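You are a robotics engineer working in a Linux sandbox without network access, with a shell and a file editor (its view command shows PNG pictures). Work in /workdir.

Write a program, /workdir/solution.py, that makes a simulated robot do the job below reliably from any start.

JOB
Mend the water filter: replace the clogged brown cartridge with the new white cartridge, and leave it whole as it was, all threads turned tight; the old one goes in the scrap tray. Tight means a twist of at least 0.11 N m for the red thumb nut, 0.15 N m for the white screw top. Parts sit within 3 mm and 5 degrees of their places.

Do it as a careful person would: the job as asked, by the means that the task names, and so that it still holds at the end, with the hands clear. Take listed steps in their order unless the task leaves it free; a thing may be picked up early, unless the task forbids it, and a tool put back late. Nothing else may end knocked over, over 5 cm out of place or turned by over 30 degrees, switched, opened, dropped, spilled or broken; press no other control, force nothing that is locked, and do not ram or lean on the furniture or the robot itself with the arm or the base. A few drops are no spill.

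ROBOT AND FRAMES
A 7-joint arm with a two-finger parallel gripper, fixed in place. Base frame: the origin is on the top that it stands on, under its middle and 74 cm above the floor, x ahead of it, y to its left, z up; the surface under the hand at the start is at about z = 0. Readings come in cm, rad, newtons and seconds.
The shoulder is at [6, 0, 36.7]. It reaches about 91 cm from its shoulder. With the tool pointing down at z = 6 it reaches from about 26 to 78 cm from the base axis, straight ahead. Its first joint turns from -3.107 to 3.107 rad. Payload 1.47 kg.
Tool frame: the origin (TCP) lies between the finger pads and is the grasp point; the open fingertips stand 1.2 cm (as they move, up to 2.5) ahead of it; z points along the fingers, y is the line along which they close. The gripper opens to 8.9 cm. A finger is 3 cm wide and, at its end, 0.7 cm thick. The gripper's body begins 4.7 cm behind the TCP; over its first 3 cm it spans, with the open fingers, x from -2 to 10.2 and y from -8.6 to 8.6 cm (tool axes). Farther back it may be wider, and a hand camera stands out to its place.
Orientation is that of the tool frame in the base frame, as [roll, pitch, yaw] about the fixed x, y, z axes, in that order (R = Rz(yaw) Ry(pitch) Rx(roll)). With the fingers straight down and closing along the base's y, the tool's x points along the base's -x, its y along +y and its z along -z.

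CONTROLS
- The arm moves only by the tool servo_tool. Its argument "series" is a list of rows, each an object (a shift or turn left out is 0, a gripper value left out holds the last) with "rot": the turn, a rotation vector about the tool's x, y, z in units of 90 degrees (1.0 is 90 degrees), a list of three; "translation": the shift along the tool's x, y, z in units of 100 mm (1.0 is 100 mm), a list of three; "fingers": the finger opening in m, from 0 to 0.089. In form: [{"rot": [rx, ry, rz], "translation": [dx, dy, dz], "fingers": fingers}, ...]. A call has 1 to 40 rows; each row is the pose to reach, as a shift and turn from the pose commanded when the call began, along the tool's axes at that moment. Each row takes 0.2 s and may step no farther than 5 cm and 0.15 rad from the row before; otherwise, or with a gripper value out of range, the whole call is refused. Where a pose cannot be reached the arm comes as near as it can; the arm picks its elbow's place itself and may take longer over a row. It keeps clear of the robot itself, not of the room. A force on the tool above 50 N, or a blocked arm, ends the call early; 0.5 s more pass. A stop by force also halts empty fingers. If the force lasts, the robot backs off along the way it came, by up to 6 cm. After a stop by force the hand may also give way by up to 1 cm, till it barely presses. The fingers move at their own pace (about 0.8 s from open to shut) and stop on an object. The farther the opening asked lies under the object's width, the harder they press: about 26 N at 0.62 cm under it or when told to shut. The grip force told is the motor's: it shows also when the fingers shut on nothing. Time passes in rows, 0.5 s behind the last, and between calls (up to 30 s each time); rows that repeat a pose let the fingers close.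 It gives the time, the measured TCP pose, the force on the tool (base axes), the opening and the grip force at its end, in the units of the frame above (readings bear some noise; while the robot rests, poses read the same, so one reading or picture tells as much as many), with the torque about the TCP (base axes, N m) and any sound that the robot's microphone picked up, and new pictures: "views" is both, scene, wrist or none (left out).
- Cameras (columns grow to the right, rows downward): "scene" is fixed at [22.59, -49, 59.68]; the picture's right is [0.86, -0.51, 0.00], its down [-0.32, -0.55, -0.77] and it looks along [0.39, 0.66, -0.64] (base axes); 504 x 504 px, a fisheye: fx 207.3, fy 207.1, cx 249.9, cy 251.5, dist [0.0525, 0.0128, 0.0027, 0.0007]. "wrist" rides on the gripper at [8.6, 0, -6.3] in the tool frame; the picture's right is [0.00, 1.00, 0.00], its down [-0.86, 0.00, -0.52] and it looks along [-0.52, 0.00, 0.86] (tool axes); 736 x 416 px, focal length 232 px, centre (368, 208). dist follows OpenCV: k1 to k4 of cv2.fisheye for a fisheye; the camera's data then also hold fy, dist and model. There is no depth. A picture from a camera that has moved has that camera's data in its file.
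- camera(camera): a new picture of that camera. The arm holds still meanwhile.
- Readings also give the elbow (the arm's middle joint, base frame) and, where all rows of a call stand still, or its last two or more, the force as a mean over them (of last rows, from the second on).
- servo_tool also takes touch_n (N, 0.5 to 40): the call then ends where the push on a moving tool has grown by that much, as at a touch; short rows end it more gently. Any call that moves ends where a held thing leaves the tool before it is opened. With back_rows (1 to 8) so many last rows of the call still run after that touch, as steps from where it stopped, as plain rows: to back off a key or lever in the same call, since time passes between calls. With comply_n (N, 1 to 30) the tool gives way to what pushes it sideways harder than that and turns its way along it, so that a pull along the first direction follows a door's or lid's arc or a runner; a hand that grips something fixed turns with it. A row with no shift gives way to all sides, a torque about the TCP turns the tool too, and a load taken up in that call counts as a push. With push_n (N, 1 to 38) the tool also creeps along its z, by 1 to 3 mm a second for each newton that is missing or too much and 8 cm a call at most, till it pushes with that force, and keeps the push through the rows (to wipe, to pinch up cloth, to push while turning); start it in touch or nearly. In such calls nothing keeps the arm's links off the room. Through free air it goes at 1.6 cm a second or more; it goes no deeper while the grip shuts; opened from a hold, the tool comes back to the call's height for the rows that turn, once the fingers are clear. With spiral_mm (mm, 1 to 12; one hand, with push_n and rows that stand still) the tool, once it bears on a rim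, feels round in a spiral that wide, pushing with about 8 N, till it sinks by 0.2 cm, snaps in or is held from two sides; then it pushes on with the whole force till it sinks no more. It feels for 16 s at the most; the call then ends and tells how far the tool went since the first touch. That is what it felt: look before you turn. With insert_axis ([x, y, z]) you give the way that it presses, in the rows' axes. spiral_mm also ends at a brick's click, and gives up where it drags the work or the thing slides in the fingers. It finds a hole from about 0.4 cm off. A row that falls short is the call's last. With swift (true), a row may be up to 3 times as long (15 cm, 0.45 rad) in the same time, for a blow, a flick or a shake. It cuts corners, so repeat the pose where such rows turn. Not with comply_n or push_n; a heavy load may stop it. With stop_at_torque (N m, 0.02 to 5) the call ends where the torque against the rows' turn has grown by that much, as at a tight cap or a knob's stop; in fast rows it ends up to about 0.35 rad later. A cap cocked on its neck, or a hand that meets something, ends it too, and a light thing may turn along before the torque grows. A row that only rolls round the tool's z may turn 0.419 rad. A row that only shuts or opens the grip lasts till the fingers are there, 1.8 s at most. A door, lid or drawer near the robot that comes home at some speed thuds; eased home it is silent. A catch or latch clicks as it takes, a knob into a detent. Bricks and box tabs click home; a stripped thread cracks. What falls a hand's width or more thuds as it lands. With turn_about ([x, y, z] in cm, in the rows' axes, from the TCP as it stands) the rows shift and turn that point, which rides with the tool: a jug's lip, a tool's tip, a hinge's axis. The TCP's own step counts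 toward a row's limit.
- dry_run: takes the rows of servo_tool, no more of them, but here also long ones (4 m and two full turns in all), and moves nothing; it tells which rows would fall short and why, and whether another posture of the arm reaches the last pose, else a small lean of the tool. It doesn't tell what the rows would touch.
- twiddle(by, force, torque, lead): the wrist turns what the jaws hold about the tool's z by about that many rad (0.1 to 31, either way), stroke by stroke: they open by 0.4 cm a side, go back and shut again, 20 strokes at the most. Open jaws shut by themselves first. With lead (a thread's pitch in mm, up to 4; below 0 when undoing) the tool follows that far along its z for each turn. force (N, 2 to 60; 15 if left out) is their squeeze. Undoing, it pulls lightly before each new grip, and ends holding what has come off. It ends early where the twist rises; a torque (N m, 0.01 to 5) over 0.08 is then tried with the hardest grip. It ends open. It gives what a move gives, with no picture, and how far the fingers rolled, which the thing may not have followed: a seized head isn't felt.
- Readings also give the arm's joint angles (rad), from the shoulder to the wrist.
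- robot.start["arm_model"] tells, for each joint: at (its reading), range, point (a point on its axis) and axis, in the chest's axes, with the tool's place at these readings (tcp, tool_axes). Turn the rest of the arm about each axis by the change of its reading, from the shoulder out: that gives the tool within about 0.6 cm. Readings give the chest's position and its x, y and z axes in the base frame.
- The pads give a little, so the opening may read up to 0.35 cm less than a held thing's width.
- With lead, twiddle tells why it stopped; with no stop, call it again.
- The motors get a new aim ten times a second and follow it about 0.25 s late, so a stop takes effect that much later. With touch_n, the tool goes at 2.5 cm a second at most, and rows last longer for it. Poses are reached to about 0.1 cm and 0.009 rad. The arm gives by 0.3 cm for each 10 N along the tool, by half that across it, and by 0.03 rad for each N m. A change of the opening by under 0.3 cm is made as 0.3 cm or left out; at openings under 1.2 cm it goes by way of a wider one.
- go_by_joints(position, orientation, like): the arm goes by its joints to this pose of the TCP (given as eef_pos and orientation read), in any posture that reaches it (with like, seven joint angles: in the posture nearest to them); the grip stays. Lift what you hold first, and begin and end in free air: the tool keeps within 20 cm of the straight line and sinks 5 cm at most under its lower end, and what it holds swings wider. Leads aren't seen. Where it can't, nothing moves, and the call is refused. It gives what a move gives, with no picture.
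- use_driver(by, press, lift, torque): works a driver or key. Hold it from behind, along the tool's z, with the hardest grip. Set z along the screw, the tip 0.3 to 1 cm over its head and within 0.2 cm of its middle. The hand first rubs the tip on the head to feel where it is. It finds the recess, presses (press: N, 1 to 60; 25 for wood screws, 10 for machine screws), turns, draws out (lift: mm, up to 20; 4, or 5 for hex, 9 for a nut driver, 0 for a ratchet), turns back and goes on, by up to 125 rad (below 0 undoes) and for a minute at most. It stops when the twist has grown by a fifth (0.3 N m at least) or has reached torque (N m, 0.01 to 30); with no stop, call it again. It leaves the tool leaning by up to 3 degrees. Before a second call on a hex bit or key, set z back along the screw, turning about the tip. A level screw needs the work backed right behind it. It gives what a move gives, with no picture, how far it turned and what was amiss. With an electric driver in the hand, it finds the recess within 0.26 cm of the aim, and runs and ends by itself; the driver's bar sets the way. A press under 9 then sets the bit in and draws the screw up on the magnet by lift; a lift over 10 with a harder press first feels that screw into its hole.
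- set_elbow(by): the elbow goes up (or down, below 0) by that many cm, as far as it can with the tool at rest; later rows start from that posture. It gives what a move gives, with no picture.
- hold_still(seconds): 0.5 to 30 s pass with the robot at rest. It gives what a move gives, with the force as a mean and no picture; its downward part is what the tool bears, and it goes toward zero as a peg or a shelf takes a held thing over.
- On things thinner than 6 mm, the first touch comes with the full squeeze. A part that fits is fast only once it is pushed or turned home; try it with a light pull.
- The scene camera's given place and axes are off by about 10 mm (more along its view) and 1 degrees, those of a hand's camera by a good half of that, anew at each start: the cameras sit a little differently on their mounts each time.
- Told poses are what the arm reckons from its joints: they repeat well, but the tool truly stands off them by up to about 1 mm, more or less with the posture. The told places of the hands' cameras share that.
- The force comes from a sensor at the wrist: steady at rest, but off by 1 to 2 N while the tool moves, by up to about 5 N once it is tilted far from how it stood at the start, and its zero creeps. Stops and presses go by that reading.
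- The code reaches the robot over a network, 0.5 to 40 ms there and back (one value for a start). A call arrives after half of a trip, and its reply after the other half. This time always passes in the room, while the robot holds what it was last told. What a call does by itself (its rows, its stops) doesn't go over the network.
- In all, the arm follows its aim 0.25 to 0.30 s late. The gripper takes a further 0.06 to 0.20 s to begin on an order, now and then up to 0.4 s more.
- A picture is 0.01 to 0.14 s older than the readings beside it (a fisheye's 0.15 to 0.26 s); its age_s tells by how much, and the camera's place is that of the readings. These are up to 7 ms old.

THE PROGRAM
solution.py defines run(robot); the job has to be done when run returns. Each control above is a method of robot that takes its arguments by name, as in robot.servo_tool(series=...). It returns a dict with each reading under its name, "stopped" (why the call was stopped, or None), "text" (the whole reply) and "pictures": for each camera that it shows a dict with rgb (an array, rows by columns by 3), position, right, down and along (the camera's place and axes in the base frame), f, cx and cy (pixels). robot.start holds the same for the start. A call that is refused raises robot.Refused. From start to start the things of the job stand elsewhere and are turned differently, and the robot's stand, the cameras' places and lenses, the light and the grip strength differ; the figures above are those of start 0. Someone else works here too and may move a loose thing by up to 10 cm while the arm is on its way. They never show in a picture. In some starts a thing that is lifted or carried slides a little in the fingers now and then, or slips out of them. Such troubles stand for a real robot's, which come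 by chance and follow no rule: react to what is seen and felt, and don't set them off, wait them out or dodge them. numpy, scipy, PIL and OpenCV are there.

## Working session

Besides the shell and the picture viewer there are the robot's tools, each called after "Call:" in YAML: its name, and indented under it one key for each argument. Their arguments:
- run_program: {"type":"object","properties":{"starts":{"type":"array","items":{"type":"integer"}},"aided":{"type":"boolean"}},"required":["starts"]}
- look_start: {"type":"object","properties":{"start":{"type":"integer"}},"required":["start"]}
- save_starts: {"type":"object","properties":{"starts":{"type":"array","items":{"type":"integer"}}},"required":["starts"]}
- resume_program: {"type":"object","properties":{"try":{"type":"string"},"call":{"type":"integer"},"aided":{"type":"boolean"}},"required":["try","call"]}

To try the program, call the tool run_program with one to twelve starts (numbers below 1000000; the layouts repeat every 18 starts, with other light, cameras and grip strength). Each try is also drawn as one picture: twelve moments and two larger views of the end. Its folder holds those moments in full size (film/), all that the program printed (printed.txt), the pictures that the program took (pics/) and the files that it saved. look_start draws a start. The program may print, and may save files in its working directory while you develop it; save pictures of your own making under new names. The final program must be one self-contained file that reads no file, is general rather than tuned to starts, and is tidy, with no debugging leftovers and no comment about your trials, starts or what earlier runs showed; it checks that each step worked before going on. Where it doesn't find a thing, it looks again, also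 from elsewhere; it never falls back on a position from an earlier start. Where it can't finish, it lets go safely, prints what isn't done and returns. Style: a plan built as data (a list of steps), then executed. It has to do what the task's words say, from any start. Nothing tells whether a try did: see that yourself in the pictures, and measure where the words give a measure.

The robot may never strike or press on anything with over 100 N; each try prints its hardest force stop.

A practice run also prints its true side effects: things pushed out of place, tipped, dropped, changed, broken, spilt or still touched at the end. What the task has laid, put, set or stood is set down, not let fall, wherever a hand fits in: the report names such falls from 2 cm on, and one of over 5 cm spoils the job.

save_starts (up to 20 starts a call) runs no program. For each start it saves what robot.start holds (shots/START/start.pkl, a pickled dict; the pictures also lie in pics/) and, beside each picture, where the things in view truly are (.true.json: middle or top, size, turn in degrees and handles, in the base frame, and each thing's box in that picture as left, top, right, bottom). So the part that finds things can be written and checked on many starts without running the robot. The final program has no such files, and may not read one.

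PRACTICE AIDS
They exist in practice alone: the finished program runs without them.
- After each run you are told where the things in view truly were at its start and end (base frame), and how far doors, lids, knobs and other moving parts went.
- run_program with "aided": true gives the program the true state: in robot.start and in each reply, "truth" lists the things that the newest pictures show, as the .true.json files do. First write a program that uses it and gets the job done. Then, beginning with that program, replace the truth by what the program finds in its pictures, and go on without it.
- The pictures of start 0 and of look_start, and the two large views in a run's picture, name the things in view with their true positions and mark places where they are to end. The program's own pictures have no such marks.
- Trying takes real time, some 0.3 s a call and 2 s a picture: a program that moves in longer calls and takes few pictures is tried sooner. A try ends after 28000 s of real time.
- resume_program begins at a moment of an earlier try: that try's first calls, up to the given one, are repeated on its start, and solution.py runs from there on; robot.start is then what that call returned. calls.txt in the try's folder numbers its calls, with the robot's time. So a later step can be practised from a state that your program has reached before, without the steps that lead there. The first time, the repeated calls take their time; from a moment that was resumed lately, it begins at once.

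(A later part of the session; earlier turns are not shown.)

```bash
cd /workdir; sed -n 285,310p runs/033_start85/log.txt | cut -c1-260; echo ......; sed -n 505,700p runs/033_start85/log.txt | cut -c1-230
```

```text
   #211 servo t=654.7 p=[ 38.25 -33.     2.92] F=[ 0.  -0.9 -0.5] w=6.6 g=0.1   joints allow a turn about the tool's z of: [4.189, -2.967]
   #212 servo t=656.6 p=[ 38.24 -33.08   9.86] F=[-0.2 -1.3 -0.8] w=6.6 g=0.0   joints allow a turn about the tool's z of: [4.363, -2.967]
== put the brown cartridge in the scrap tray
   #213 servo t=657.5 p=[ 38.23 -33.05   9.86] F=[-0.2 -1.1 -0.9] w=7.2 g=0.0   joints allow a turn about the tool's z of: [4.363, -2.967]
   #214 servo t=659.2 p=[ 38.23 -32.97  18.88] F=[ 0.  -1.4 -1.1] w=7.16 g=0.0   joints allow a turn about the tool's z of: [4.538, -2.793]
   #215 go_by t=660.5 p=[ 30.19 -47.72  23.18] F=[ 0.  -1.  -0.9] w=7.2 g=0.1 q=[-0.7   0.51 -0.19  1.71 -0.55  1.25 -0.94] 
 approach [ 30.23 -47.72   6.8 ] head=0.31 [] cpu0.6
   #216 pic44 t=661.3
 find_base [ 30.08 -47.72   0.  ] err=[-0.02 -0.02  0.  ] tilt=0 [0.75] cpu0.0
   #217 servo t=662.0 p=[ 30.25 -47.73  23.17] F=[-0.3 -0.9 -0.9] w=7.2 g=0.1   joints allow a turn about the tool's z of: [4.887, -2.269]
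   #218 servo t=669.1 p=[ 30.24 -47.74   6.75] F=[-0.1 -1.3 -0.6] w=7.2 g=0.1  touch joints allow a turn about the tool's z of: [4.712, -2.443]
   #219 servo t=670.7 p=[ 30.25 -47.76   6.76] F=[-0.3 -1.3 -0.7] w=4.92 g=16.1   joints allow a turn about the tool's z of: [4.712, -2.443]
   #220 servo t=672.6 p=[ 30.26 -47.74  10.4 ] F=[ 0.1 -1.2 -1. ] w=4.44 g=0.1  touch joints allow a turn about the tool's z of: [4.712, -2.443] stopped in row 7: the held thing left the tool; the commanded pose is now the measured one
!! TROUBLE the part slipped out of the fingers
   #221 servo t=673.7 p=[ 30.26 -47.73  10.39] F=[ 0.1 -1.  -1. ] w=7.24 g=0.0   joints allow a turn about the tool's z of: [4.712, -2.443]
   #222 servo t=675.3 p=[ 30.21 -47.67  23.22] F=[ 0.3 -0.9 -1.2] w=7.24 g=0.0   joints allow a turn about the tool's z of: [4.887, -2.269]
   #223 go_by t=676.5 p=[ 30.23 -47.7   23.21] F=[ 0.3 -1.  -0.9] w=7.24 g=0.0 q=[-0.68  0.51 -0.21  1.71 -0.54  1.24 -0.94] 
 approach [ 30.23 -47.72   6.8 ] head=0.31 [] cpu0.5
   #224 pic45 t=677.2
 find_base [ 30.08 -47.73   0.  ] err=[-0.02 -0.03  0.  ] tilt=0 [0.62] cpu0.0
   #225 servo t=678.0 p=[ 30.23 -47.7   23.21] F=[ 0.3 -1.  -0.9] w=7.24 g=0.0   joints allow a turn about the tool's z of: [4.887, -2.269]
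 height_on_rod brown cartridge 2.162134834010936 seat=2.2 true=(array([ 30.2, -47.8,   4.2]), 0) [0.9, 0.9, 0.91] cpu0.1
   #226 servo t=678.8 p=[ 30.23 -47.7   23.21] F=[ 0.3 -0.9 -0.9] w=7.24 g=0.1   joints allow a turn about the tool's z of: [4.887, -2.269]
   #227 go_by t=680.1 p=[ 30.23 -47.7   23.21] F=[ 0.1 -0.8 -0.9] w=7.24 g=0.0 q=[-0.68  0.51 -0.21  1.71 -0.54  1.24 -0.94] 
 approach [ 30.23 -47.72   6.8 ] head=0.31 [] cpu0.5
   #228 pic46 t=680.8
......
   #365 pic66 t=1044.7
 find_base [ 29.93 -47.74   0.  ] err=[-0.07 -0.04  0.  ] tilt=0 [0.87] cpu0.0
   #366 servo t=1045.5 p=[ 29.9  -47.77  14.26] F=[ 0.2 -1.7 -1.3] w=4.48 g=0.0   joints allow a turn about the tool's z of: [1.571, -5.76]
   #367 twidd t=1059.4 p=[ 29.9  -47.78  14.1 ] F=[ 0.1 -1.5 -0.8] w=4.48 g=0.1 q=[-0.49  0.59 -0.67  1.96  0.51  0.77  1.28]  fingers rolled: 0.471 strokes: 2 stopped: the twist at the wrist rose to the torque asked for
   #368 pic67 t=1060.2
 find_base [ 29.9  -47.77   0.  ] err=[-0.1  -0.07  0.  ] tilt=0 [0.87] cpu0.0
   #369 servo t=1060.9 p=[ 29.91 -47.78  14.22] F=[-0.1 -1.3 -1. ] w=4.48 g=0.1   joints allow a turn about the tool's z of: [2.094, -5.236]
   #370 twidd t=1072.3 p=[ 29.91 -47.77  14.2 ] F=[-0.2 -1.4 -1. ] w=4.4 g=0.0 q=[-0.48  0.59 -0.67  1.96  0.52  0.77  1.3 ]  fingers rolled: 0.035 strokes: 2 stopped: the twist at the wrist rose to the torque asked for
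   #371 servo t=1073.6 p=[ 29.8  -47.78  21.49] F=[-0.3 -1.4 -1.3] w=4.4 g=0.1   joints allow a turn about the tool's z of: [2.094, -4.712]
   #372 pic68 t=1074.3
 height_on_rod red thumb nut 11.221040372615825 seat=11.4 true=(array([ 30. , -47.7,  12.3]), 0) [0.96, 0.96, 0.96] cpu0.1
== fit the cover
   #373 servo t=1075.5 p=[ 29.87 -47.82  21.42] F=[-0.3 -1.5 -1.3] w=8.88 g=0.0   joints allow a turn about the tool's z of: [2.094, -4.712]
   #374 go_by t=1077.7 p=[ 48.95 -24.56  24.6 ] F=[-0.5 -1.4 -1.1] w=8.88 g=0.0 q=[-0.67  0.18  0.16  2.07 -0.04  0.9   1.4 ] 
 approach [ 48.93 -24.56  24.58] head=-1.88 [] cpu0.3
   #375 pic69 t=1078.5
 sight cover True [ 50.04 -20.99   6.65] mytilt=0.0 err=[-0.06 -0.09 -0.05] tilt=0 [0.95] cpu0.4
   #376 go_by t=1080.4 p=[ 49.73 -22.72  21.25] F=[-0.3 -1.6 -1.2] w=8.88 g=0.0 q=[-0.57  0.23  0.09  2.11 -0.02  0.81  0.47] 
   #377 go_by t=1082.1 p=[ 50.04 -21.05  18.  ] F=[-0.2 -1.6 -1. ] w=8.88 g=0.1 q=[-0.4   0.27 -0.05  2.15  0.02  0.71 -0.46] 
 approach [ 50.04 -20.99  11.  ] head=0.00 [] cpu0.1
   #378 servo t=1085.5 p=[ 50.07 -21.03  11.02] F=[-0.1 -1.5 -1. ] w=8.88 g=0.0  touch joints allow a turn about the tool's z of: [4.189, -3.316]
   #379 servo t=1087.1 p=[ 50.09 -21.02  11.02] F=[-0.1 -1.7 -0.8] w=7.16 g=16.5   joints allow a turn about the tool's z of: [4.189, -3.316]
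   #380 servo t=1087.8 p=[ 50.05 -21.01  11.58] F=[-0.2 -1.6 -2.2] w=7.16 g=15.8   joints allow a turn about the tool's z of: [4.189, -3.316]
   #381 servo t=1089.5 p=[ 50.01 -21.04  18.02] F=[-0.1 -1.5 -1.2] w=6.52 g=0.0   joints allow a turn about the tool's z of: [4.189, -3.316] stopped in row 5: the held thing left the tool; the commanded pose is now the measured on
!! TROUBLE the part slipped out of the fingers
   #382 servo t=1090.7 p=[ 50.01 -21.04  18.02] F=[-0.1 -1.5 -1.1] w=8.88 g=0.1   joints allow a turn about the tool's z of: [4.189, -3.316]
   #383 servo t=1092.2 p=[ 49.98 -20.98  29.65] F=[-0.4 -1.6 -1. ] w=8.88 g=0.1   joints allow a turn about the tool's z of: [3.491, -2.618] heard: thud, thud
   #384 servo t=1092.9 p=[ 49.97 -20.99  29.61] F=[-0.2 -1.6 -0.8] w=8.88 g=0.1   joints allow a turn about the tool's z of: [3.491, -2.618]
   #385 go_by t=1094.4 p=[ 51.8  -20.31  32.04] F=[-0.1 -1.4 -1. ] w=8.88 g=0.1 q=[-0.43 -0.05 -0.08  2.21  0.43  0.76 -1.15] 
 approach [ 51.83 -20.31  32.  ] head=0.35 [] cpu0.0
   #386 pic70 t=1095.2
   #387 go_by t=1096.8 p=[ 50.05 -20.37  31.46] F=[-0.3 -1.7 -1. ] w=8.88 g=0.1 q=[-0.46  0.09 -0.11  1.98  0.34  1.13 -1.89] 
   #388 go_by t=1098.3 p=[ 46.41 -21.26  32.09] F=[-0.2 -1.4 -0.9] w=8.88 g=0.0 q=[-0.52  0.23 -0.09  1.76  0.24  1.5  -2.62] 
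 approach [ 46.42 -21.2   32.  ] head=1.95 [] cpu0.1
   #389 pic71 t=1099.1
   #390 go_by t=1100.9 p=[ 45.68 -23.    31.15] F=[-0.6 -1.3 -0.8] w=8.88 g=0.0 q=[-0.42  0.14 -0.15  1.89  0.09  1.31 -1.7 ] 
   #391 go_by t=1102.7 p=[ 45.57 -24.15  30.99] F=[-0.4 -1.4 -0.8] w=8.88 g=0.1 q=[-0.35  0.04 -0.17  2.04 -0.08  1.12 -0.77] 
   #392 go_by t=1104.5 p=[ 46.16 -24.34  31.32] F=[-0.8 -1.3 -0.9] w=8.88 g=0.1 q=[-0.32 -0.06 -0.14  2.19 -0.27  0.92  0.19] 
   #393 go_by t=1106.2 p=[ 47.18 -23.18  32.06] F=[-0.5 -1.2 -0.7] w=8.88 g=0.1 q=[-0.5  -0.15  0.08  2.32 -0.42  0.74  1.11] 
 approach [ 47.14 -23.16  32.  ] head=-1.25 [] cpu0.1
   #394 pic72 t=1107.0
   #395 go_by t=1108.7 p=[ 44.3  -29.47  28.38] F=[-0.3 -1.7  0.1] w=8.88 g=0.1 q=[-0.6   0.01 -0.    2.2  -0.21  0.82  1.74] 
   #396 go_by t=1110.1 p=[ 40.75 -35.08  24.59] F=[-0.3 -1.3 -1.1] w=8.88 g=0.1 q=[-0.67  0.17 -0.13  2.07  0.03  0.9   2.34] 
 approach [ 40.75 -34.99  24.58] head=3.14 [] cpu0.2
   #397 pic73 t=1110.8
   #398 go_by t=1112.6 p=[ 42.73 -36.97  24.7 ] F=[-0.4 -1.4 -1.1] w=8.88 g=0.0 q=[-0.72  0.26 -0.07  1.96  0.01  0.93  1.56] 
   #399 go_by t=1114.2 p=[ 44.52 -38.8   24.57] F=[-0.2 -1.8 -0.9] w=8.88 g=0.1 q=[-0.8   0.34  0.01  1.85 -0.    0.96  0.78] 
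 approach [ 44.52 -38.77  24.58] head=-1.57 [] cpu0.1
   #400 pic74 t=1114.9
 examine cover False true=(array([ 36. ,  94.8, -70.4]), 90) [0.29, 0.28, 0.23, 0.24, 0.23] cpu0.5
   #401 go_by t=1117.2 p=[ 53.54 -36.55  24.73] F=[-0.5 -1.6 -1.2] w=8.88 g=0.0 q=[-0.59  0.51 -0.08  1.58  0.06  1.06  1.67] 
   #402 go_by t=1118.9 p=[ 62.26 -31.49  24.59] F=[-0.3 -1.4 -0.6] w=8.88 g=0.1 q=[-0.4   0.68 -0.16  1.32  0.11  1.15  2.57] 
 approach [ 62.23 -31.51  24.58] head=3.14 [] cpu0.1
   #403 pic75 t=1119.7
   #404 go_by t=1121.8 p=[ 61.49 -34.81  22.94] F=[-0.5 -1.5 -0.9] w=8.88 g=0.1 q=[-0.67  0.8   0.02  1.17  0.28  1.25  1.92] 
   #405 go_by t=1123.4 p=[ 60.26 -39.47  24.26] F=[-0.3 -1.7 -1.3] w=8.88 g=0.0 q=[-0.93  0.91  0.21  1.04  0.44  1.33  1.27] 
 approach [ 60.24 -39.44  24.23] head=-2.20 [] cpu0.7
   #406 pic76 t=1124.1
 examine cover False true=(array([ 36. ,  94.8, -70.4]), 90) [0.29, 0.26, 0.23, 0.22, 0.22] cpu0.6
   #407 servo t=1126.8 p=[ 60.25 -39.44  33.16] F=[-0.3 -1.6 -1. ] w=8.88 g=0.1   joints allow a turn about the tool's z of: [1.745, -4.712]
   #408 go_by t=1129.1 p=[ 62.53 -31.26  32.18] F=[-0.3 -1.4 -1. ] w=8.88 g=0.0 q=[-0.62  0.7   0.02  1.07  0.26  1.43  2.03] 
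   #409 go_by t=1130.5 p=[ 62.23 -25.09  33.53] F=[-0.3 -1.7 -1.2] w=8.88 g=0.0 q=[-0.33  0.51 -0.13  1.32  0.07  1.31  2.69] 
   #410 servo t=1131.7 p=[ 62.23 -25.07  24.67] F=[-0.3 -1.8 -0.4] w=8.88 g=0.4   joints allow a turn about the tool's z of: [0.524, -6.283]
 approach [ 62.23 -25.04  24.58] head=3.14 [] cpu0.2
   #411 pic77 t=1132.4
   #412 servo t=1134.2 p=[ 62.26 -25.08  33.55] F=[ 0.1 -2.4 -1.1] w=8.88 g=0.1   joints allow a turn about the tool's z of: [0.349, -6.109]
   #413 go_by t=1136.2 p=[ 63.19 -23.23  33.21] F=[-0.3 -1.6 -0.8] w=8.88 g=0.1 q=[-0.39  0.52  0.01  1.31 -0.01  1.31  1.58] 
   #414 go_by t=1138.2 p=[ 64.17 -21.42  33.12] F=[-0.6 -1.7 -1. ] w=8.88 g=0.1 q=[-0.41  0.54  0.08  1.29 -0.05  1.32  0.45] 
   #415 go_by t=1140.1 p=[ 65.05 -19.74  33.31] F=[-0.4 -1.5 -1.2] w=8.88 g=0.0 q=[-0.46  0.56  0.21  1.27 -0.12  1.33 -0.65] 
   #416 go_by t=1142.1 p=[ 65.99 -18.17  33.78] F=[-0.7 -1.7 -0.8] w=8.88 g=0.0 q=[-0.51  0.58  0.32  1.24 -0.18  1.35 -1.77] 
   #417 servo t=1143.6 p=[ 65.99 -18.12  30.84] F=[-0.4 -1.5 -1. ] w=8.88 g=0.1   joints allow a turn about the tool's z of: [5.236, -1.396]
 approach [ 66.01 -18.1   30.82] head=1.57 [] cpu0.7
   #418 pic78 t=1144.3
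 examine cover False true=(array([ 36. ,  94.8, -70.4]), 90) [0.36, 0.27, 0.35, 0.25, 0.25] cpu0.5
   #419 go_by t=1147.1 p=[ 65.23 -17.57  30.62] F=[-0.6 -1.8 -1. ] w=8.88 g=0.1 q=[-0.42  0.54  0.19  1.37 -0.11  1.24 -0.71] 
   #420 go_by t=1149.0 p=[ 64.37 -17.24  30.58] F=[ 0.  -1.8 -0.7] w=8.88 g=0.1 q=[-0.38  0.5   0.13  1.43 -0.08  1.23  0.38] 
   #421 go_by t=1150.9 p=[ 63.38 -16.98  30.5 ] F=[-0.4 -1.7 -1. ] w=8.88 g=0.0 q=[-0.29  0.46  0.    1.49 -0.01  1.2   1.44] 
   #422 go_by t=1152.8 p=[ 62.42 -16.95  30.66] F=[-0.4 -1.9 -1.1] w=8.88 g=0.0 q=[-0.24  0.42 -0.06  1.55  0.02  1.18  2.52] 
   #423 servo t=1153.9 p=[ 62.48 -16.95  24.62] F=[-0.5 -1.8 -1.2] w=8.88 g=0.1   joints allow a turn about the tool's z of: [0.698, -6.109]
 approach [ 62.41 -16.95  24.58] head=-2.83 [] cpu0.2
   #424 pic79 t=1154.6
   #425 servo t=1155.9 p=[ 62.36 -16.95  30.54] F=[-0.4 -1.9 -1.6] w=8.88 g=0.1   joints allow a turn about the tool's z of: [0.524, -6.109]
   #426 go_by t=1158.3 p=[ 65.86 -19.11  30.82] F=[-0.4 -1.7 -1. ] w=8.88 g=0.0 q=[-0.32  0.58  0.03  1.29 -0.03  1.28  1.74] 
   #427 go_by t=1159.9 p=[ 68.12 -22.39  30.82] F=[-0.5 -1.8 -1.2] w=8.88 g=0.1 q=[-0.42  0.73  0.13  1.06 -0.1   1.36  0.96] 
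 approach [ 68.14 -22.4   30.82] head=-1.26 [] cpu0.4
   #428 pic80 t=1160.6
 examine cover False true=(array([ 36. ,  94.8, -70.4]), 90) [0.33, 0.36, 0.34, 0.32, 0.28] cpu0.5
   #429 go_by t=1162.9 p=[ 63.5  -22.62  34.97] F=[-0.1 -1.8 -0.9] w=8.88 g=0.1 q=[-0.44  0.52  0.04  1.28  0.08  1.34  0.12] 
   #430 go_by t=1164.5 p=[ 58.38 -22.63  38.76] F=[-0.1 -1.7 -1.3] w=8.88 g=0.0 q=[-0.47  0.3  -0.04  1.5   0.25  1.33 -0.73] 
   #431 go_by t=1166.2 p=[ 53.22 -22.32  42.01] F=[-0.1 -2.1 -1. ] w=8.88 g=0.0 q=[-0.6   0.09 -0.01  1.72  0.41  1.31 -1.57] 
 approach [ 53.24 -22.34  42.  ] head=0.85 [] cpu0.1
   #432 pic81 t=1167.0
   #433 go_by t=1168.8 p=[ 46.36 -21.18  42.01] F=[-0.2 -1.4 -1.3] w=8.88 g=0.0 q=[-0.63  0.21  0.03  1.5   0.21  1.77 -2.55] 
 approach [ 46.42 -21.2   42.  ] head=1.95 [] cpu0.1
   #434 pic82 t=1169.6
   #435 go_by t=1171.7 p=[ 47.15 -21.99  41.15] F=[-0.5 -1.7 -0.9] w=8.88 g=0.0 q=[-0.5   0.21 -0.04  1.5   0.08  1.71 -1.43] 
   #436 go_by t=1173.7 p=[ 48.29 -22.88  40.84] F=[-0.8 -1.7 -1.4] w=8.88 g=0.1 q=[-0.36  0.22 -0.12  1.5  -0.05  1.66 -0.3 ] 
   #437 go_by t=1175.7 p=[ 49.85 -23.65  41.12] F=[-0.6 -1.5 -0.9] w=8.88 g=0.1 q=[-0.28  0.23 -0.12  1.51 -0.2   1.6   0.82] 
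   #438 go_by t=1177.6 p=[ 51.81 -23.97  41.96] F=[-0.5 -1.6 -0.5] w=8.88 g=0.2 q=[-0.21  0.23 -0.12  1.51 -0.35  1.55  1.96] 
 approach [ 51.87 -23.99  42.  ] head=-2.25 [] cpu0.1
   #439 pic83 t=1178.4
   #440 go_by t=1182.3 p=[  6.26 -40.48  36.42] F=[-0.4 -1.5 -1.1] w=8.88 g=0.0 q=[-1.35 -0.07 -0.14  1.99 -0.13  1.43  1.21] 
   #441 go_by t=1184.2 p=[-17.91 -15.44  29.88] F=[-0.5 -1.7 -0.9] w=8.88 g=0.0 q=[-2.46 -0.39 -0.2   2.48  0.08  1.31  0.48] 
   #442 servo t=1185.2 p=[-17.85 -15.49  23.93] F=[-0.4 -1.7 -0.9] w=8.88 g=0.1   joints allow a turn about the tool's z of: [2.618, -3.665]
 approach [-17.91 -15.5   23.94] head=3.14 [] cpu0.9
   #443 pic84 t=1186.6
   #444 servo t=1188.3 p=[-17.92 -15.51  26.98] F=[-0.4 -1.6 -1.1] w=8.88 g=0.1   joints allow a turn about the tool's z of: [2.618, -3.316]
   #445 go_by t=1190.2 p=[-17.87 -15.49  27.64] F=[-0.2 -1.7 -1.2] w=8.88 g=0.0 q=[-2.37 -0.4  -0.27  2.54  0.03  1.21 -0.53] 
   #446 go_by t=1192.0 p=[-17.72 -15.55  28.31] F=[-0.5 -1.7 -1.4] w=8.88 g=0.1 q=[-2.36 -0.44 -0.27  2.56  0.01  1.21 -1.55] 
   #447 go_by t=1193.9 p=[-17.61 -15.53  29.01] F=[-0.1 -1.4 -1.1] w=8.88 g=0.0 q=[-2.35 -0.48 -0.26  2.57 -0.01  1.21 -2.57] 
   #448 servo t=1194.6 p=[-17.53 -15.49  25.94] F=[-0.1 -1.5 -1.1] w=8.88 g=0.1   joints allow a turn about the tool's z of: [5.76, -0.524]
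 approach [-17.57 -15.51  25.96] head=0.00 [] cpu0.8
   #449 pic85 t=1195.3
 examine cover False true=(array([ 36. ,  94.8, -70.4]), 90) [0.46, 0.34, 0.36, 0.33, 0.38] cpu0.5
   #450 servo t=1197.5 p=[-17.57 -15.53  31.95] F=[-0.4 -1.9 -1.2] w=8.88 g=0.1   joints allow a turn about the tool's z of: [5.76, -0.524]
   #451 go_by t=1199.6 p=[  3.63 -43.06  38.1 ] F=[-0.8 -1.7 -1. ] w=8.88 g=0.1 q=[-1.26 -0.5  -0.22  2.53 -0.74  0.72 -2.42] 
   #452 go_by t=1201.5 p=[ 51.88 -12.56  43.56] F=[-0.2 -1.8 -0.8] w=8.88 g=0.1 q=[-0.25 -0.48 -0.12  2.56 -1.39  0.12 -2.35] 
   #453 go_by t=1203.3 p=[21.38 35.38 36.36] F=[-0.2 -2.4 -1.8] w=8.88 g=0.2 q=[ 0.75 -0.46 -0.02  2.59 -2.11 -0.5  -2.21] 
   #454 go_by t=1203.3 p=[21.38 35.38 36.36] F=[-0.2 -2.4 -1.8] w=8.88 g=0.2 q=[ 0.75 -0.46 -0.02  2.59 -2.11 -0.5  -2.21] 
   #455 go_by t=1205.3 p=[ 3.07 32.93 33.66] F=[-0.5 -1.7 -1.3] w=8.88 g=0.1 q=[ 1.14 -0.43  0.04  2.55 -2.36 -0.72 -1.15] 
   #456 go_by t=1207.2 p=[-6.83 22.91 31.87] F=[-0.6 -1.7 -1.1] w=8.88 g=0.1 q=[ 1.54 -0.4   0.08  2.5  -2.63 -0.93 -0.08] 
   #457 go_by t=1207.2 p=[-6.83 22.91 31.87] F=[-0.6 -1.7 -1.1] w=8.88 g=0.1 q=[ 1.54 -0.4   0.08  2.5  -2.63 -0.93 -0.08] 
   #458 go_by t=1207.2 p=[-6.83 22.91 31.87] F=[-0.6 -1.7 -1.1] w=8.88 g=0.1 q=[ 1.54 -0.4   0.08  2.5  -2.63 -0.93 -0.08] 
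   #459 go_by t=1207.2 p=[-6.83 22.91 31.87] F=[-0.6 -1.7 -1.1] w=8.88 g=0.1 q=[ 1.54 -0.4   0.08  2.5  -2.63 -0.93 -0.08] 
   #460 go_by t=1207.2 p=[-6.83 22.91 31.87] F=[-0.6 -1.7 -1.1] w=8.88 g=0.1 q=[ 1.54 -0.4   0.08  2.5  -2.63 -0.93 -0.08] 
   #461 go_by t=1207.2 p=[-6.83 22.91 31.87] F=[-0.6 -1.7 -1.1] w=8.88 g=0.1 q=[ 1.54 -0.4   0.08  2.5  -2.63 -0.93 -0.08] 
   #462 go_by t=1207.2 p=[-6.83 22.91 31.87] F=[-0.6 -1.7 -1.1] w=8.88 g=0.1 q=[ 1.54 -0.4   0.08  2.5  -2.63 -0.93 -0.08] 
   #463 go_by t=1207.2 p=[-6.83 22.91 31.87] F=[-0.6 -1.7 -1.1] w=8.88 g=0.1 q=[ 1.54 -0.4   0.08  2.5  -2.63 -0.93 -0.08] 
   #464 go_by t=1207.2 p=[-6.83 22.91 31.87] F=[-0.6 -1.7 -1.1] w=8.88 g=0.1 q=[ 1.54 -0.4   0.08  2.5  -2.63 -0.93 -0.08] 
   #465 go_by t=1207.2 p=[-6.83 22.91 31.87] F=[-0.6 -1.7 -1.1] w=8.88 g=0.1 q=[ 1.54 -0.4   0.08  2.5  -2.63 -0.93 -0.08] 
   #466 go_by t=1207.2 p=[-6.83 22.91 31.87] F=[-0.6 -1.7 -1.1] w=8.88 g=0.1 q=[ 1.54 -0.4   0.08  2.5  -2.63 -0.93 -0.08] 
   #467 go_by t=1207.2 p=[-6.83 22.91 31.87] F=[-0.6 -1.7 -1.1] w=8.88 g=0.1 q=[ 1.54 -0.4   0.08  2.5  -2.63 -0.93 -0.08] 
 approach NONE [] cpu2.7
   #468 go_by t=1207.2 p=[-6.83 22.91 31.87] F=[-0.6 -1.7 -1.1] w=8.88 g=0.1 q=[ 1.54 -0.4   0.08  2.5  -2.63 -0.93 -0.08] 
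   #469 go_by t=1207.2 p=[-6.83 22.91 31.87] F=[-0.6 -1.7 -1.1] w=8.88 g=0.1 q=[ 1.54 -0.4   0.08  2.5  -2.63 -0.93 -0.08] 
   #470 go_by t=1207.2 p=[-6.83 22.91 31.87] F=[-0.6 -1.7 -1.1] w=8.88 g=0.1 q=[ 1.54 -0.4   0.08  2.5  -2.63 -0.93 -0.08] 
   #471 go_by t=1207.2 p=[-6.83 22.91 31.87] F=[-0.6 -1.7 -1.1] w=8.88 g=0.1 q=[ 1.54 -0.4   0.08  2.5  -2.63 -0.93 -0.08] 
   #472 go_by t=1207.2 p=[-6.83 22.91 31.87] F=[-0.6 -1.7 -1.1] w=8.88 g=0.1 q=[ 1.54 -0.4   0.08  2.5  -2.63 -0.93 -0.08] 
   #473 go_by t=1207.2 p=[-6.83 22.91 31.87] F=[-0.6 -1.7 -1.1] w=8.88 g=0.1 q=[ 1.54 -0.4   0.08  2.5  -2.63 -0.93 -0.08] 
   #474 go_by t=1207.2 p=[-6.83 22.91 31.87] F=[-0.6 -1.7 -1.1] w=8.88 g=0.1 q=[ 1.54 -0.4   0.08  2.5  -2.63 -0.93 -0.08] 
   #475 go_by t=1207.2 p=[-6.83 22.91 31.87] F=[-0.6 -1.7 -1.1] w=8.88 g=0.1 q=[ 1.54 -0.4   0.08  2.5  -2.63 -0.93 -0.08] 
   #476 go_by t=1207.2 p=[-6.83 22.91 31.87] F=[-0.6 -1.7 -1.1] w=8.88 g=0.1 q=[ 1.54 -0.4   0.08  2.5  -2.63 -0.93 -0.08] 
   #477 go_by t=1207.2 p=[-6.83 22.91 31.87] F=[-0.6 -1.7 -1.1] w=8.88 g=0.1 q=[ 1.54 -0.4   0.08  2.5  -2.63 -0.93 -0.08] 
   #478 go_by t=1207.2 p=[-6.83 22.91 31.87] F=[-0.6 -1.7 -1.1] w=8.88 g=0.1 q=[ 1.54 -0.4   0.08  2.5  -2.63 -0.93 -0.08] 
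   #479 go_by t=1207.2 p=[-6.83 22.91 31.87] F=[-0.6 -1.7 -1.1] w=8.88 g=0.1 q=[ 1.54 -0.4   0.08  2.5  -2.63 -0.93 -0.08] 
 approach NONE [] cpu2.7
 examine cover False true=(array([ 36. ,  94.8, -70.4]), 90) [] cpu0.0
   #480 go_by t=1207.2 p=[-6.83 22.91 31.87] F=[-0.6 -1.7 -1.1] w=8.88 g=0.1 q=[ 1.54 -0.4   0.08  2.5  -2.63 -0.93 -0.08] 
   #481 go_by t=1207.2 p=[-6.83 22.91 31.87] F=[-0.6 -1.7 -1.1] w=8.88 g=0.1 q=[ 1.54 -0.4   0.08  2.5  -2.63 -0.93 -0.08] 
   #482 go_by t=1207.2 p=[-6.83 22.91 31.87] F=[-0.6 -1.7 -1.1] w=8.88 g=0.1 q=[ 1.54 -0.4   0.08  2.5  -2.63 -0.93 -0.08] 
   #483 go_by t=1207.2 p=[-6.83 22.91 31.87] F=[-0.6 -1.7 -1.1] w=8.88 g=0.1 q=[ 1.54 -0.4   0.08  2.5  -2.63 -0.93 -0.08] 
   #484 go_by t=1207.2 p=[-6.83 22.91 31.87] F=[-0.6 -1.7 -1.1] w=8.88 g=0.1 q=[ 1.54 -0.4   0.08  2.5  -2.63 -0.93 -0.08] 
   #485 go_by t=1207.2 p=[-6.83 22.91 31.87] F=[-0.6 -1.7 -1.1] w=8.88 g=0.1 q=[ 1.54 -0.4   0.08  2.5  -2.63 -0.93 -0.08] 
   #486 go_by t=1207.2 p=[-6.83 22.91 31.87] F=[-0.6 -1.7 -1.1] w=8.88 g=0.1 q=[ 1.54 -0.4   0.08  2.5  -2.63 -0.93 -0.08] 
   #487 go_by t=1207.2 p=[-6.83 22.91 31.87] F=[-0.6 -1.7 -1.1] w=8.88 g=0.1 q=[ 1.54 -0.4   0.08  2.5  -2.63 -0.93 -0.08] 
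   #488 servo t=1215.8 p=[-6.78 22.92 34.83] F=[-0.5 -1.7 -1.5] w=8.88 g=0.1   joints allow a turn about the tool's z of: [0.175, 0.0]
   #489 go_by t=1215.8 p=[-6.78 22.92 34.83] F=[-0.5 -1.7 -1.5] w=8.88 g=0.1 q=[ 1.52 -0.43  0.1   2.44 -2.65 -1.02 -0.03]  joints allow a turn about the tool's z of: [0.175, 0.0]
   #490 go_by t=1215.8 p=[-6.78 22.92 34.83] F=[-0.5 -1.7 -1.5] w=8.88 g=0.1 q=[ 1.52 -0.43  0.1   2.44 -2.65 -1.02 -0.03]  joints allow a turn about the tool's z of: [0.175, 0.0]
   #491 go_by t=1215.8 p=[-6.78 22.92 34.83] F=[-0.5 -1.7 -1.5] w=8.88 g=0.1 q=[ 1.52 -0.43  0.1   2.44 -2.65 -1.02 -0.03]  joints allow a turn about the tool's z of: [0.175, 0.0]
   #492 go_by t=1215.8 p=[-6.78 22.92 34.83] F=[-0.5 -1.7 -1.5] w=8.88 g=0.1 q=[ 1.52 -0.43  0.1   2.44 -2.65 -1.02 -0.03]  joints allow a turn about the tool's z of: [0.175, 0.0]
 approach NONE [] cpu3.9
   #493 go_by t=1215.8 p=[-6.78 22.92 34.83] F=[-0.5 -1.7 -1.5] w=8.88 g=0.1 q=[ 1.52 -0.43  0.1   2.44 -2.65 -1.02 -0.03]  joints allow a turn about the tool's z of: [0.175, 0.0]
   #494 go_by t=1215.8 p=[-6.78 22.92 34.83] F=[-0.5 -1.7 -1.5] w=8.88 g=0.1 q=[ 1.52 -0.43  0.1   2.44 -2.65 -1.02 -0.03]  joints allow a turn about the tool's z of: [0.175, 0.0]
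   #495 go_by t=1215.8 p=[-6.78 22.92 34.83] F=[-0.5 -1.7 -1.5] w=8.88 g=0.1 q=[ 1.52 -0.43  0.1   2.44 -2.65 -1.02 -0.03]  joints allow a turn about the tool's z of: [0.175, 0.0]
   #496 go_by t=1215.8 p=[-6.78 22.92 34.83] F=[-0.5 -1.7 -1.5] w=8.88 g=0.1 q=[ 1.52 -0.43  0.1   2.44 -2.65 -1.02 -0.03]  joints allow a turn about the tool's z of: [0.175, 0.0]
   #497 go_by t=1215.8 p=[-6.78 22.92 34.83] F=[-0.5 -1.7 -1.5] w=8.88 g=0.1 q=[ 1.52 -0.43  0.1   2.44 -2.65 -1.02 -0.03]  joints allow a turn about the tool's z of: [0.175, 0.0]
   #498 go_by t=1215.8 p=[-6.78 22.92 34.83] F=[-0.5 -1.7 -1.5] w=8.88 g=0.1 q=[ 1.52 -0.43  0.1   2.44 -2.65 -1.02 -0.03]  joints allow a turn about the tool's z of: [0.175, 0.0]
   #499 go_by t=1215.8 p=[-6.78 22.92 34.83] F=[-0.5 -1.7 -1.5] w=8.88 g=0.1 q=[ 1.52 -0.43  0.1   2.44 -2.65 -1.02 -0.03]  joints allow a turn about the tool's z of: [0.175, 0.0]
   #500 go_by t=1215.8 p=[-6.78 22.92 34.83] F=[-0.5 -1.7 -1.5] w=8.88 g=0.1 q=[ 1.52 -0.43  0.1   2.44 -2.65 -1.02 -0.03]  joints allow a turn about the tool's z of: [0.175, 0.0]
   #501 go_by t=1215.8 p=[-6.78 22.92 34.83] F=[-0.5 -1.7 -1.5] w=8.88 g=0.1 q=[ 1.52 -0.43  0.1   2.44 -2.65 -1.02 -0.03]  joints allow a turn about the tool's z of: [0.175, 0.0]
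   #502 go_by t=1215.8 p=[-6.78 22.92 34.83] F=[-0.5 -1.7 -1.5] w=8.88 g=0.1 q=[ 1.52 -0.43  0.1   2.44 -2.65 -1.02 -0.03]  joints allow a turn about the tool's z of: [0.175, 0.0]
   #503 go_by t=1215.8 p=[-6.78 22.92 34.83] F=[-0.5 -1.7 -1.5] w=8.88 g=0.1 q=[ 1.52 -0.43  0.1   2.44 -2.65 -1.02 -0.03]  joints allow a turn about the tool's z of: [0.175, 0.0]
   #504 go_by t=1215.8 p=[-6.78 22.92 34.83] F=[-0.5 -1.7 -1.5] w=8.88 g=0.1 q=[ 1.52 -0.43  0.1   2.44 -2.65 -1.02 -0.03]  joints allow a turn about the tool's z of: [0.175, 0.0]
 approach NONE [] cpu3.6
 examine cover False true=(array([ 36. ,  94.8, -70.4]), 90) [] cpu0.0
   #505 go_by t=1222.5 p=[32.61 39.4  42.1 ] F=[-0.4 -1.4 -1.4] w=8.88 g=0.1 q=[ 0.55 -0.32  0.07  2.43 -1.75 -0.4  -0.39] 
   #506 go_by t=1224.2 p=[ 55.79 -17.39  38.15] F=[-0.6 -1.1 -1. ] w=8.88 g=0.2 q=[-0.38 -0.21  0.01  2.42 -0.89  0.22 -0.7 ] 
   #507 go_by t=1226.8 p=[ 14.66 -39.62  24.57] F=[-0.6 -1.9 -1.3] w=8.88 g=0.1 q=[-1.33 -0.1  -0.02  2.4  -0.    0.84 -1.04] 
 approach [ 14.58 -39.65  24.58] head=-0.31 [] cpu0.2
   #508 pic86 t=1228.3
   #509 go_by t=1230.0 p=[ 13.24 -37.33  24.74] F=[-0.3 -2.1 -1.1] w=8.88 g=0.1 q=[-1.26 -0.19 -0.12  2.48 -0.04  0.84 -1.82] 
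   #510 go_by t=1231.6 p=[ 12.15 -34.91  24.55] F=[-0.4 -1.7 -1. ] w=8.88 g=0.0 q=[-1.16 -0.28 -0.23  2.57 -0.09  0.84 -2.58] 
 approach [ 12.17 -34.9   24.58] head=1.26 [] cpu0.1
   #511 pic87 t=1232.3
 examine cover False true=(array([ 36. ,  94.8, -70.4]), 90) [0.28, 0.31, 0.32, 0.29, 0.21] cpu0.6
!! TROUBLE the cover was not found
   #512 servo t=1233.6 p=[ 12.15 -34.91  24.56] F=[-0.5 -1.7 -1.1] w=8.88 g=0.0   joints allow a turn about the tool's z of: [6.283, -0.524]
   #513 servo t=1234.5 p=[ 12.22 -34.85  29.65] F=[-0.5 -1.6 -0.9] w=8.88 g=0.2   joints allow a turn about the tool's z of: [6.283, -0.524]
   #514 servo t=1235.3 p=[ 12.21 -34.87  29.6 ] F=[-0.4 -1.4 -1. ] w=8.88 g=0.0   joints allow a turn about the tool's z of: [6.283, -0.524]
   #515 go_by t=1236.8 p=[ 33.2  -32.78  30.92] F=[-0.3 -2.2 -0.5] w=8.88 g=0.1 q=[-0.75 -0.21 -0.19  2.35  0.16  0.89 -1.86] 
   #516 go_by t=1238.5 p=[ 51.85 -20.28  32.  ] F=[-0.6 -1.4 -1. ] w=8.88 g=0.1 q=[-0.36 -0.05 -0.15  2.22  0.43  0.75 -1.15] 
 approach [ 51.83 -20.31  32.  ] head=0.35 [] cpu0.1
   #517 pic88 t=1239.2
   #518 go_by t=1241.0 p=[ 50.04 -20.4   31.42] F=[-0.6 -0.9 -1.6] w=8.88 g=0.1 q=[-0.39  0.09 -0.18  1.99  0.34  1.12 -1.89] 
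   #519 go_by t=1242.5 p=[ 46.46 -21.24  31.99] F=[-0.5 -1.5 -1.2] w=8.88 g=0.0 q=[-0.46  0.23 -0.15  1.76  0.25  1.5  -2.63] 
 approach [ 46.42 -21.2   32.  ] head=1.95 [] cpu0.1
```

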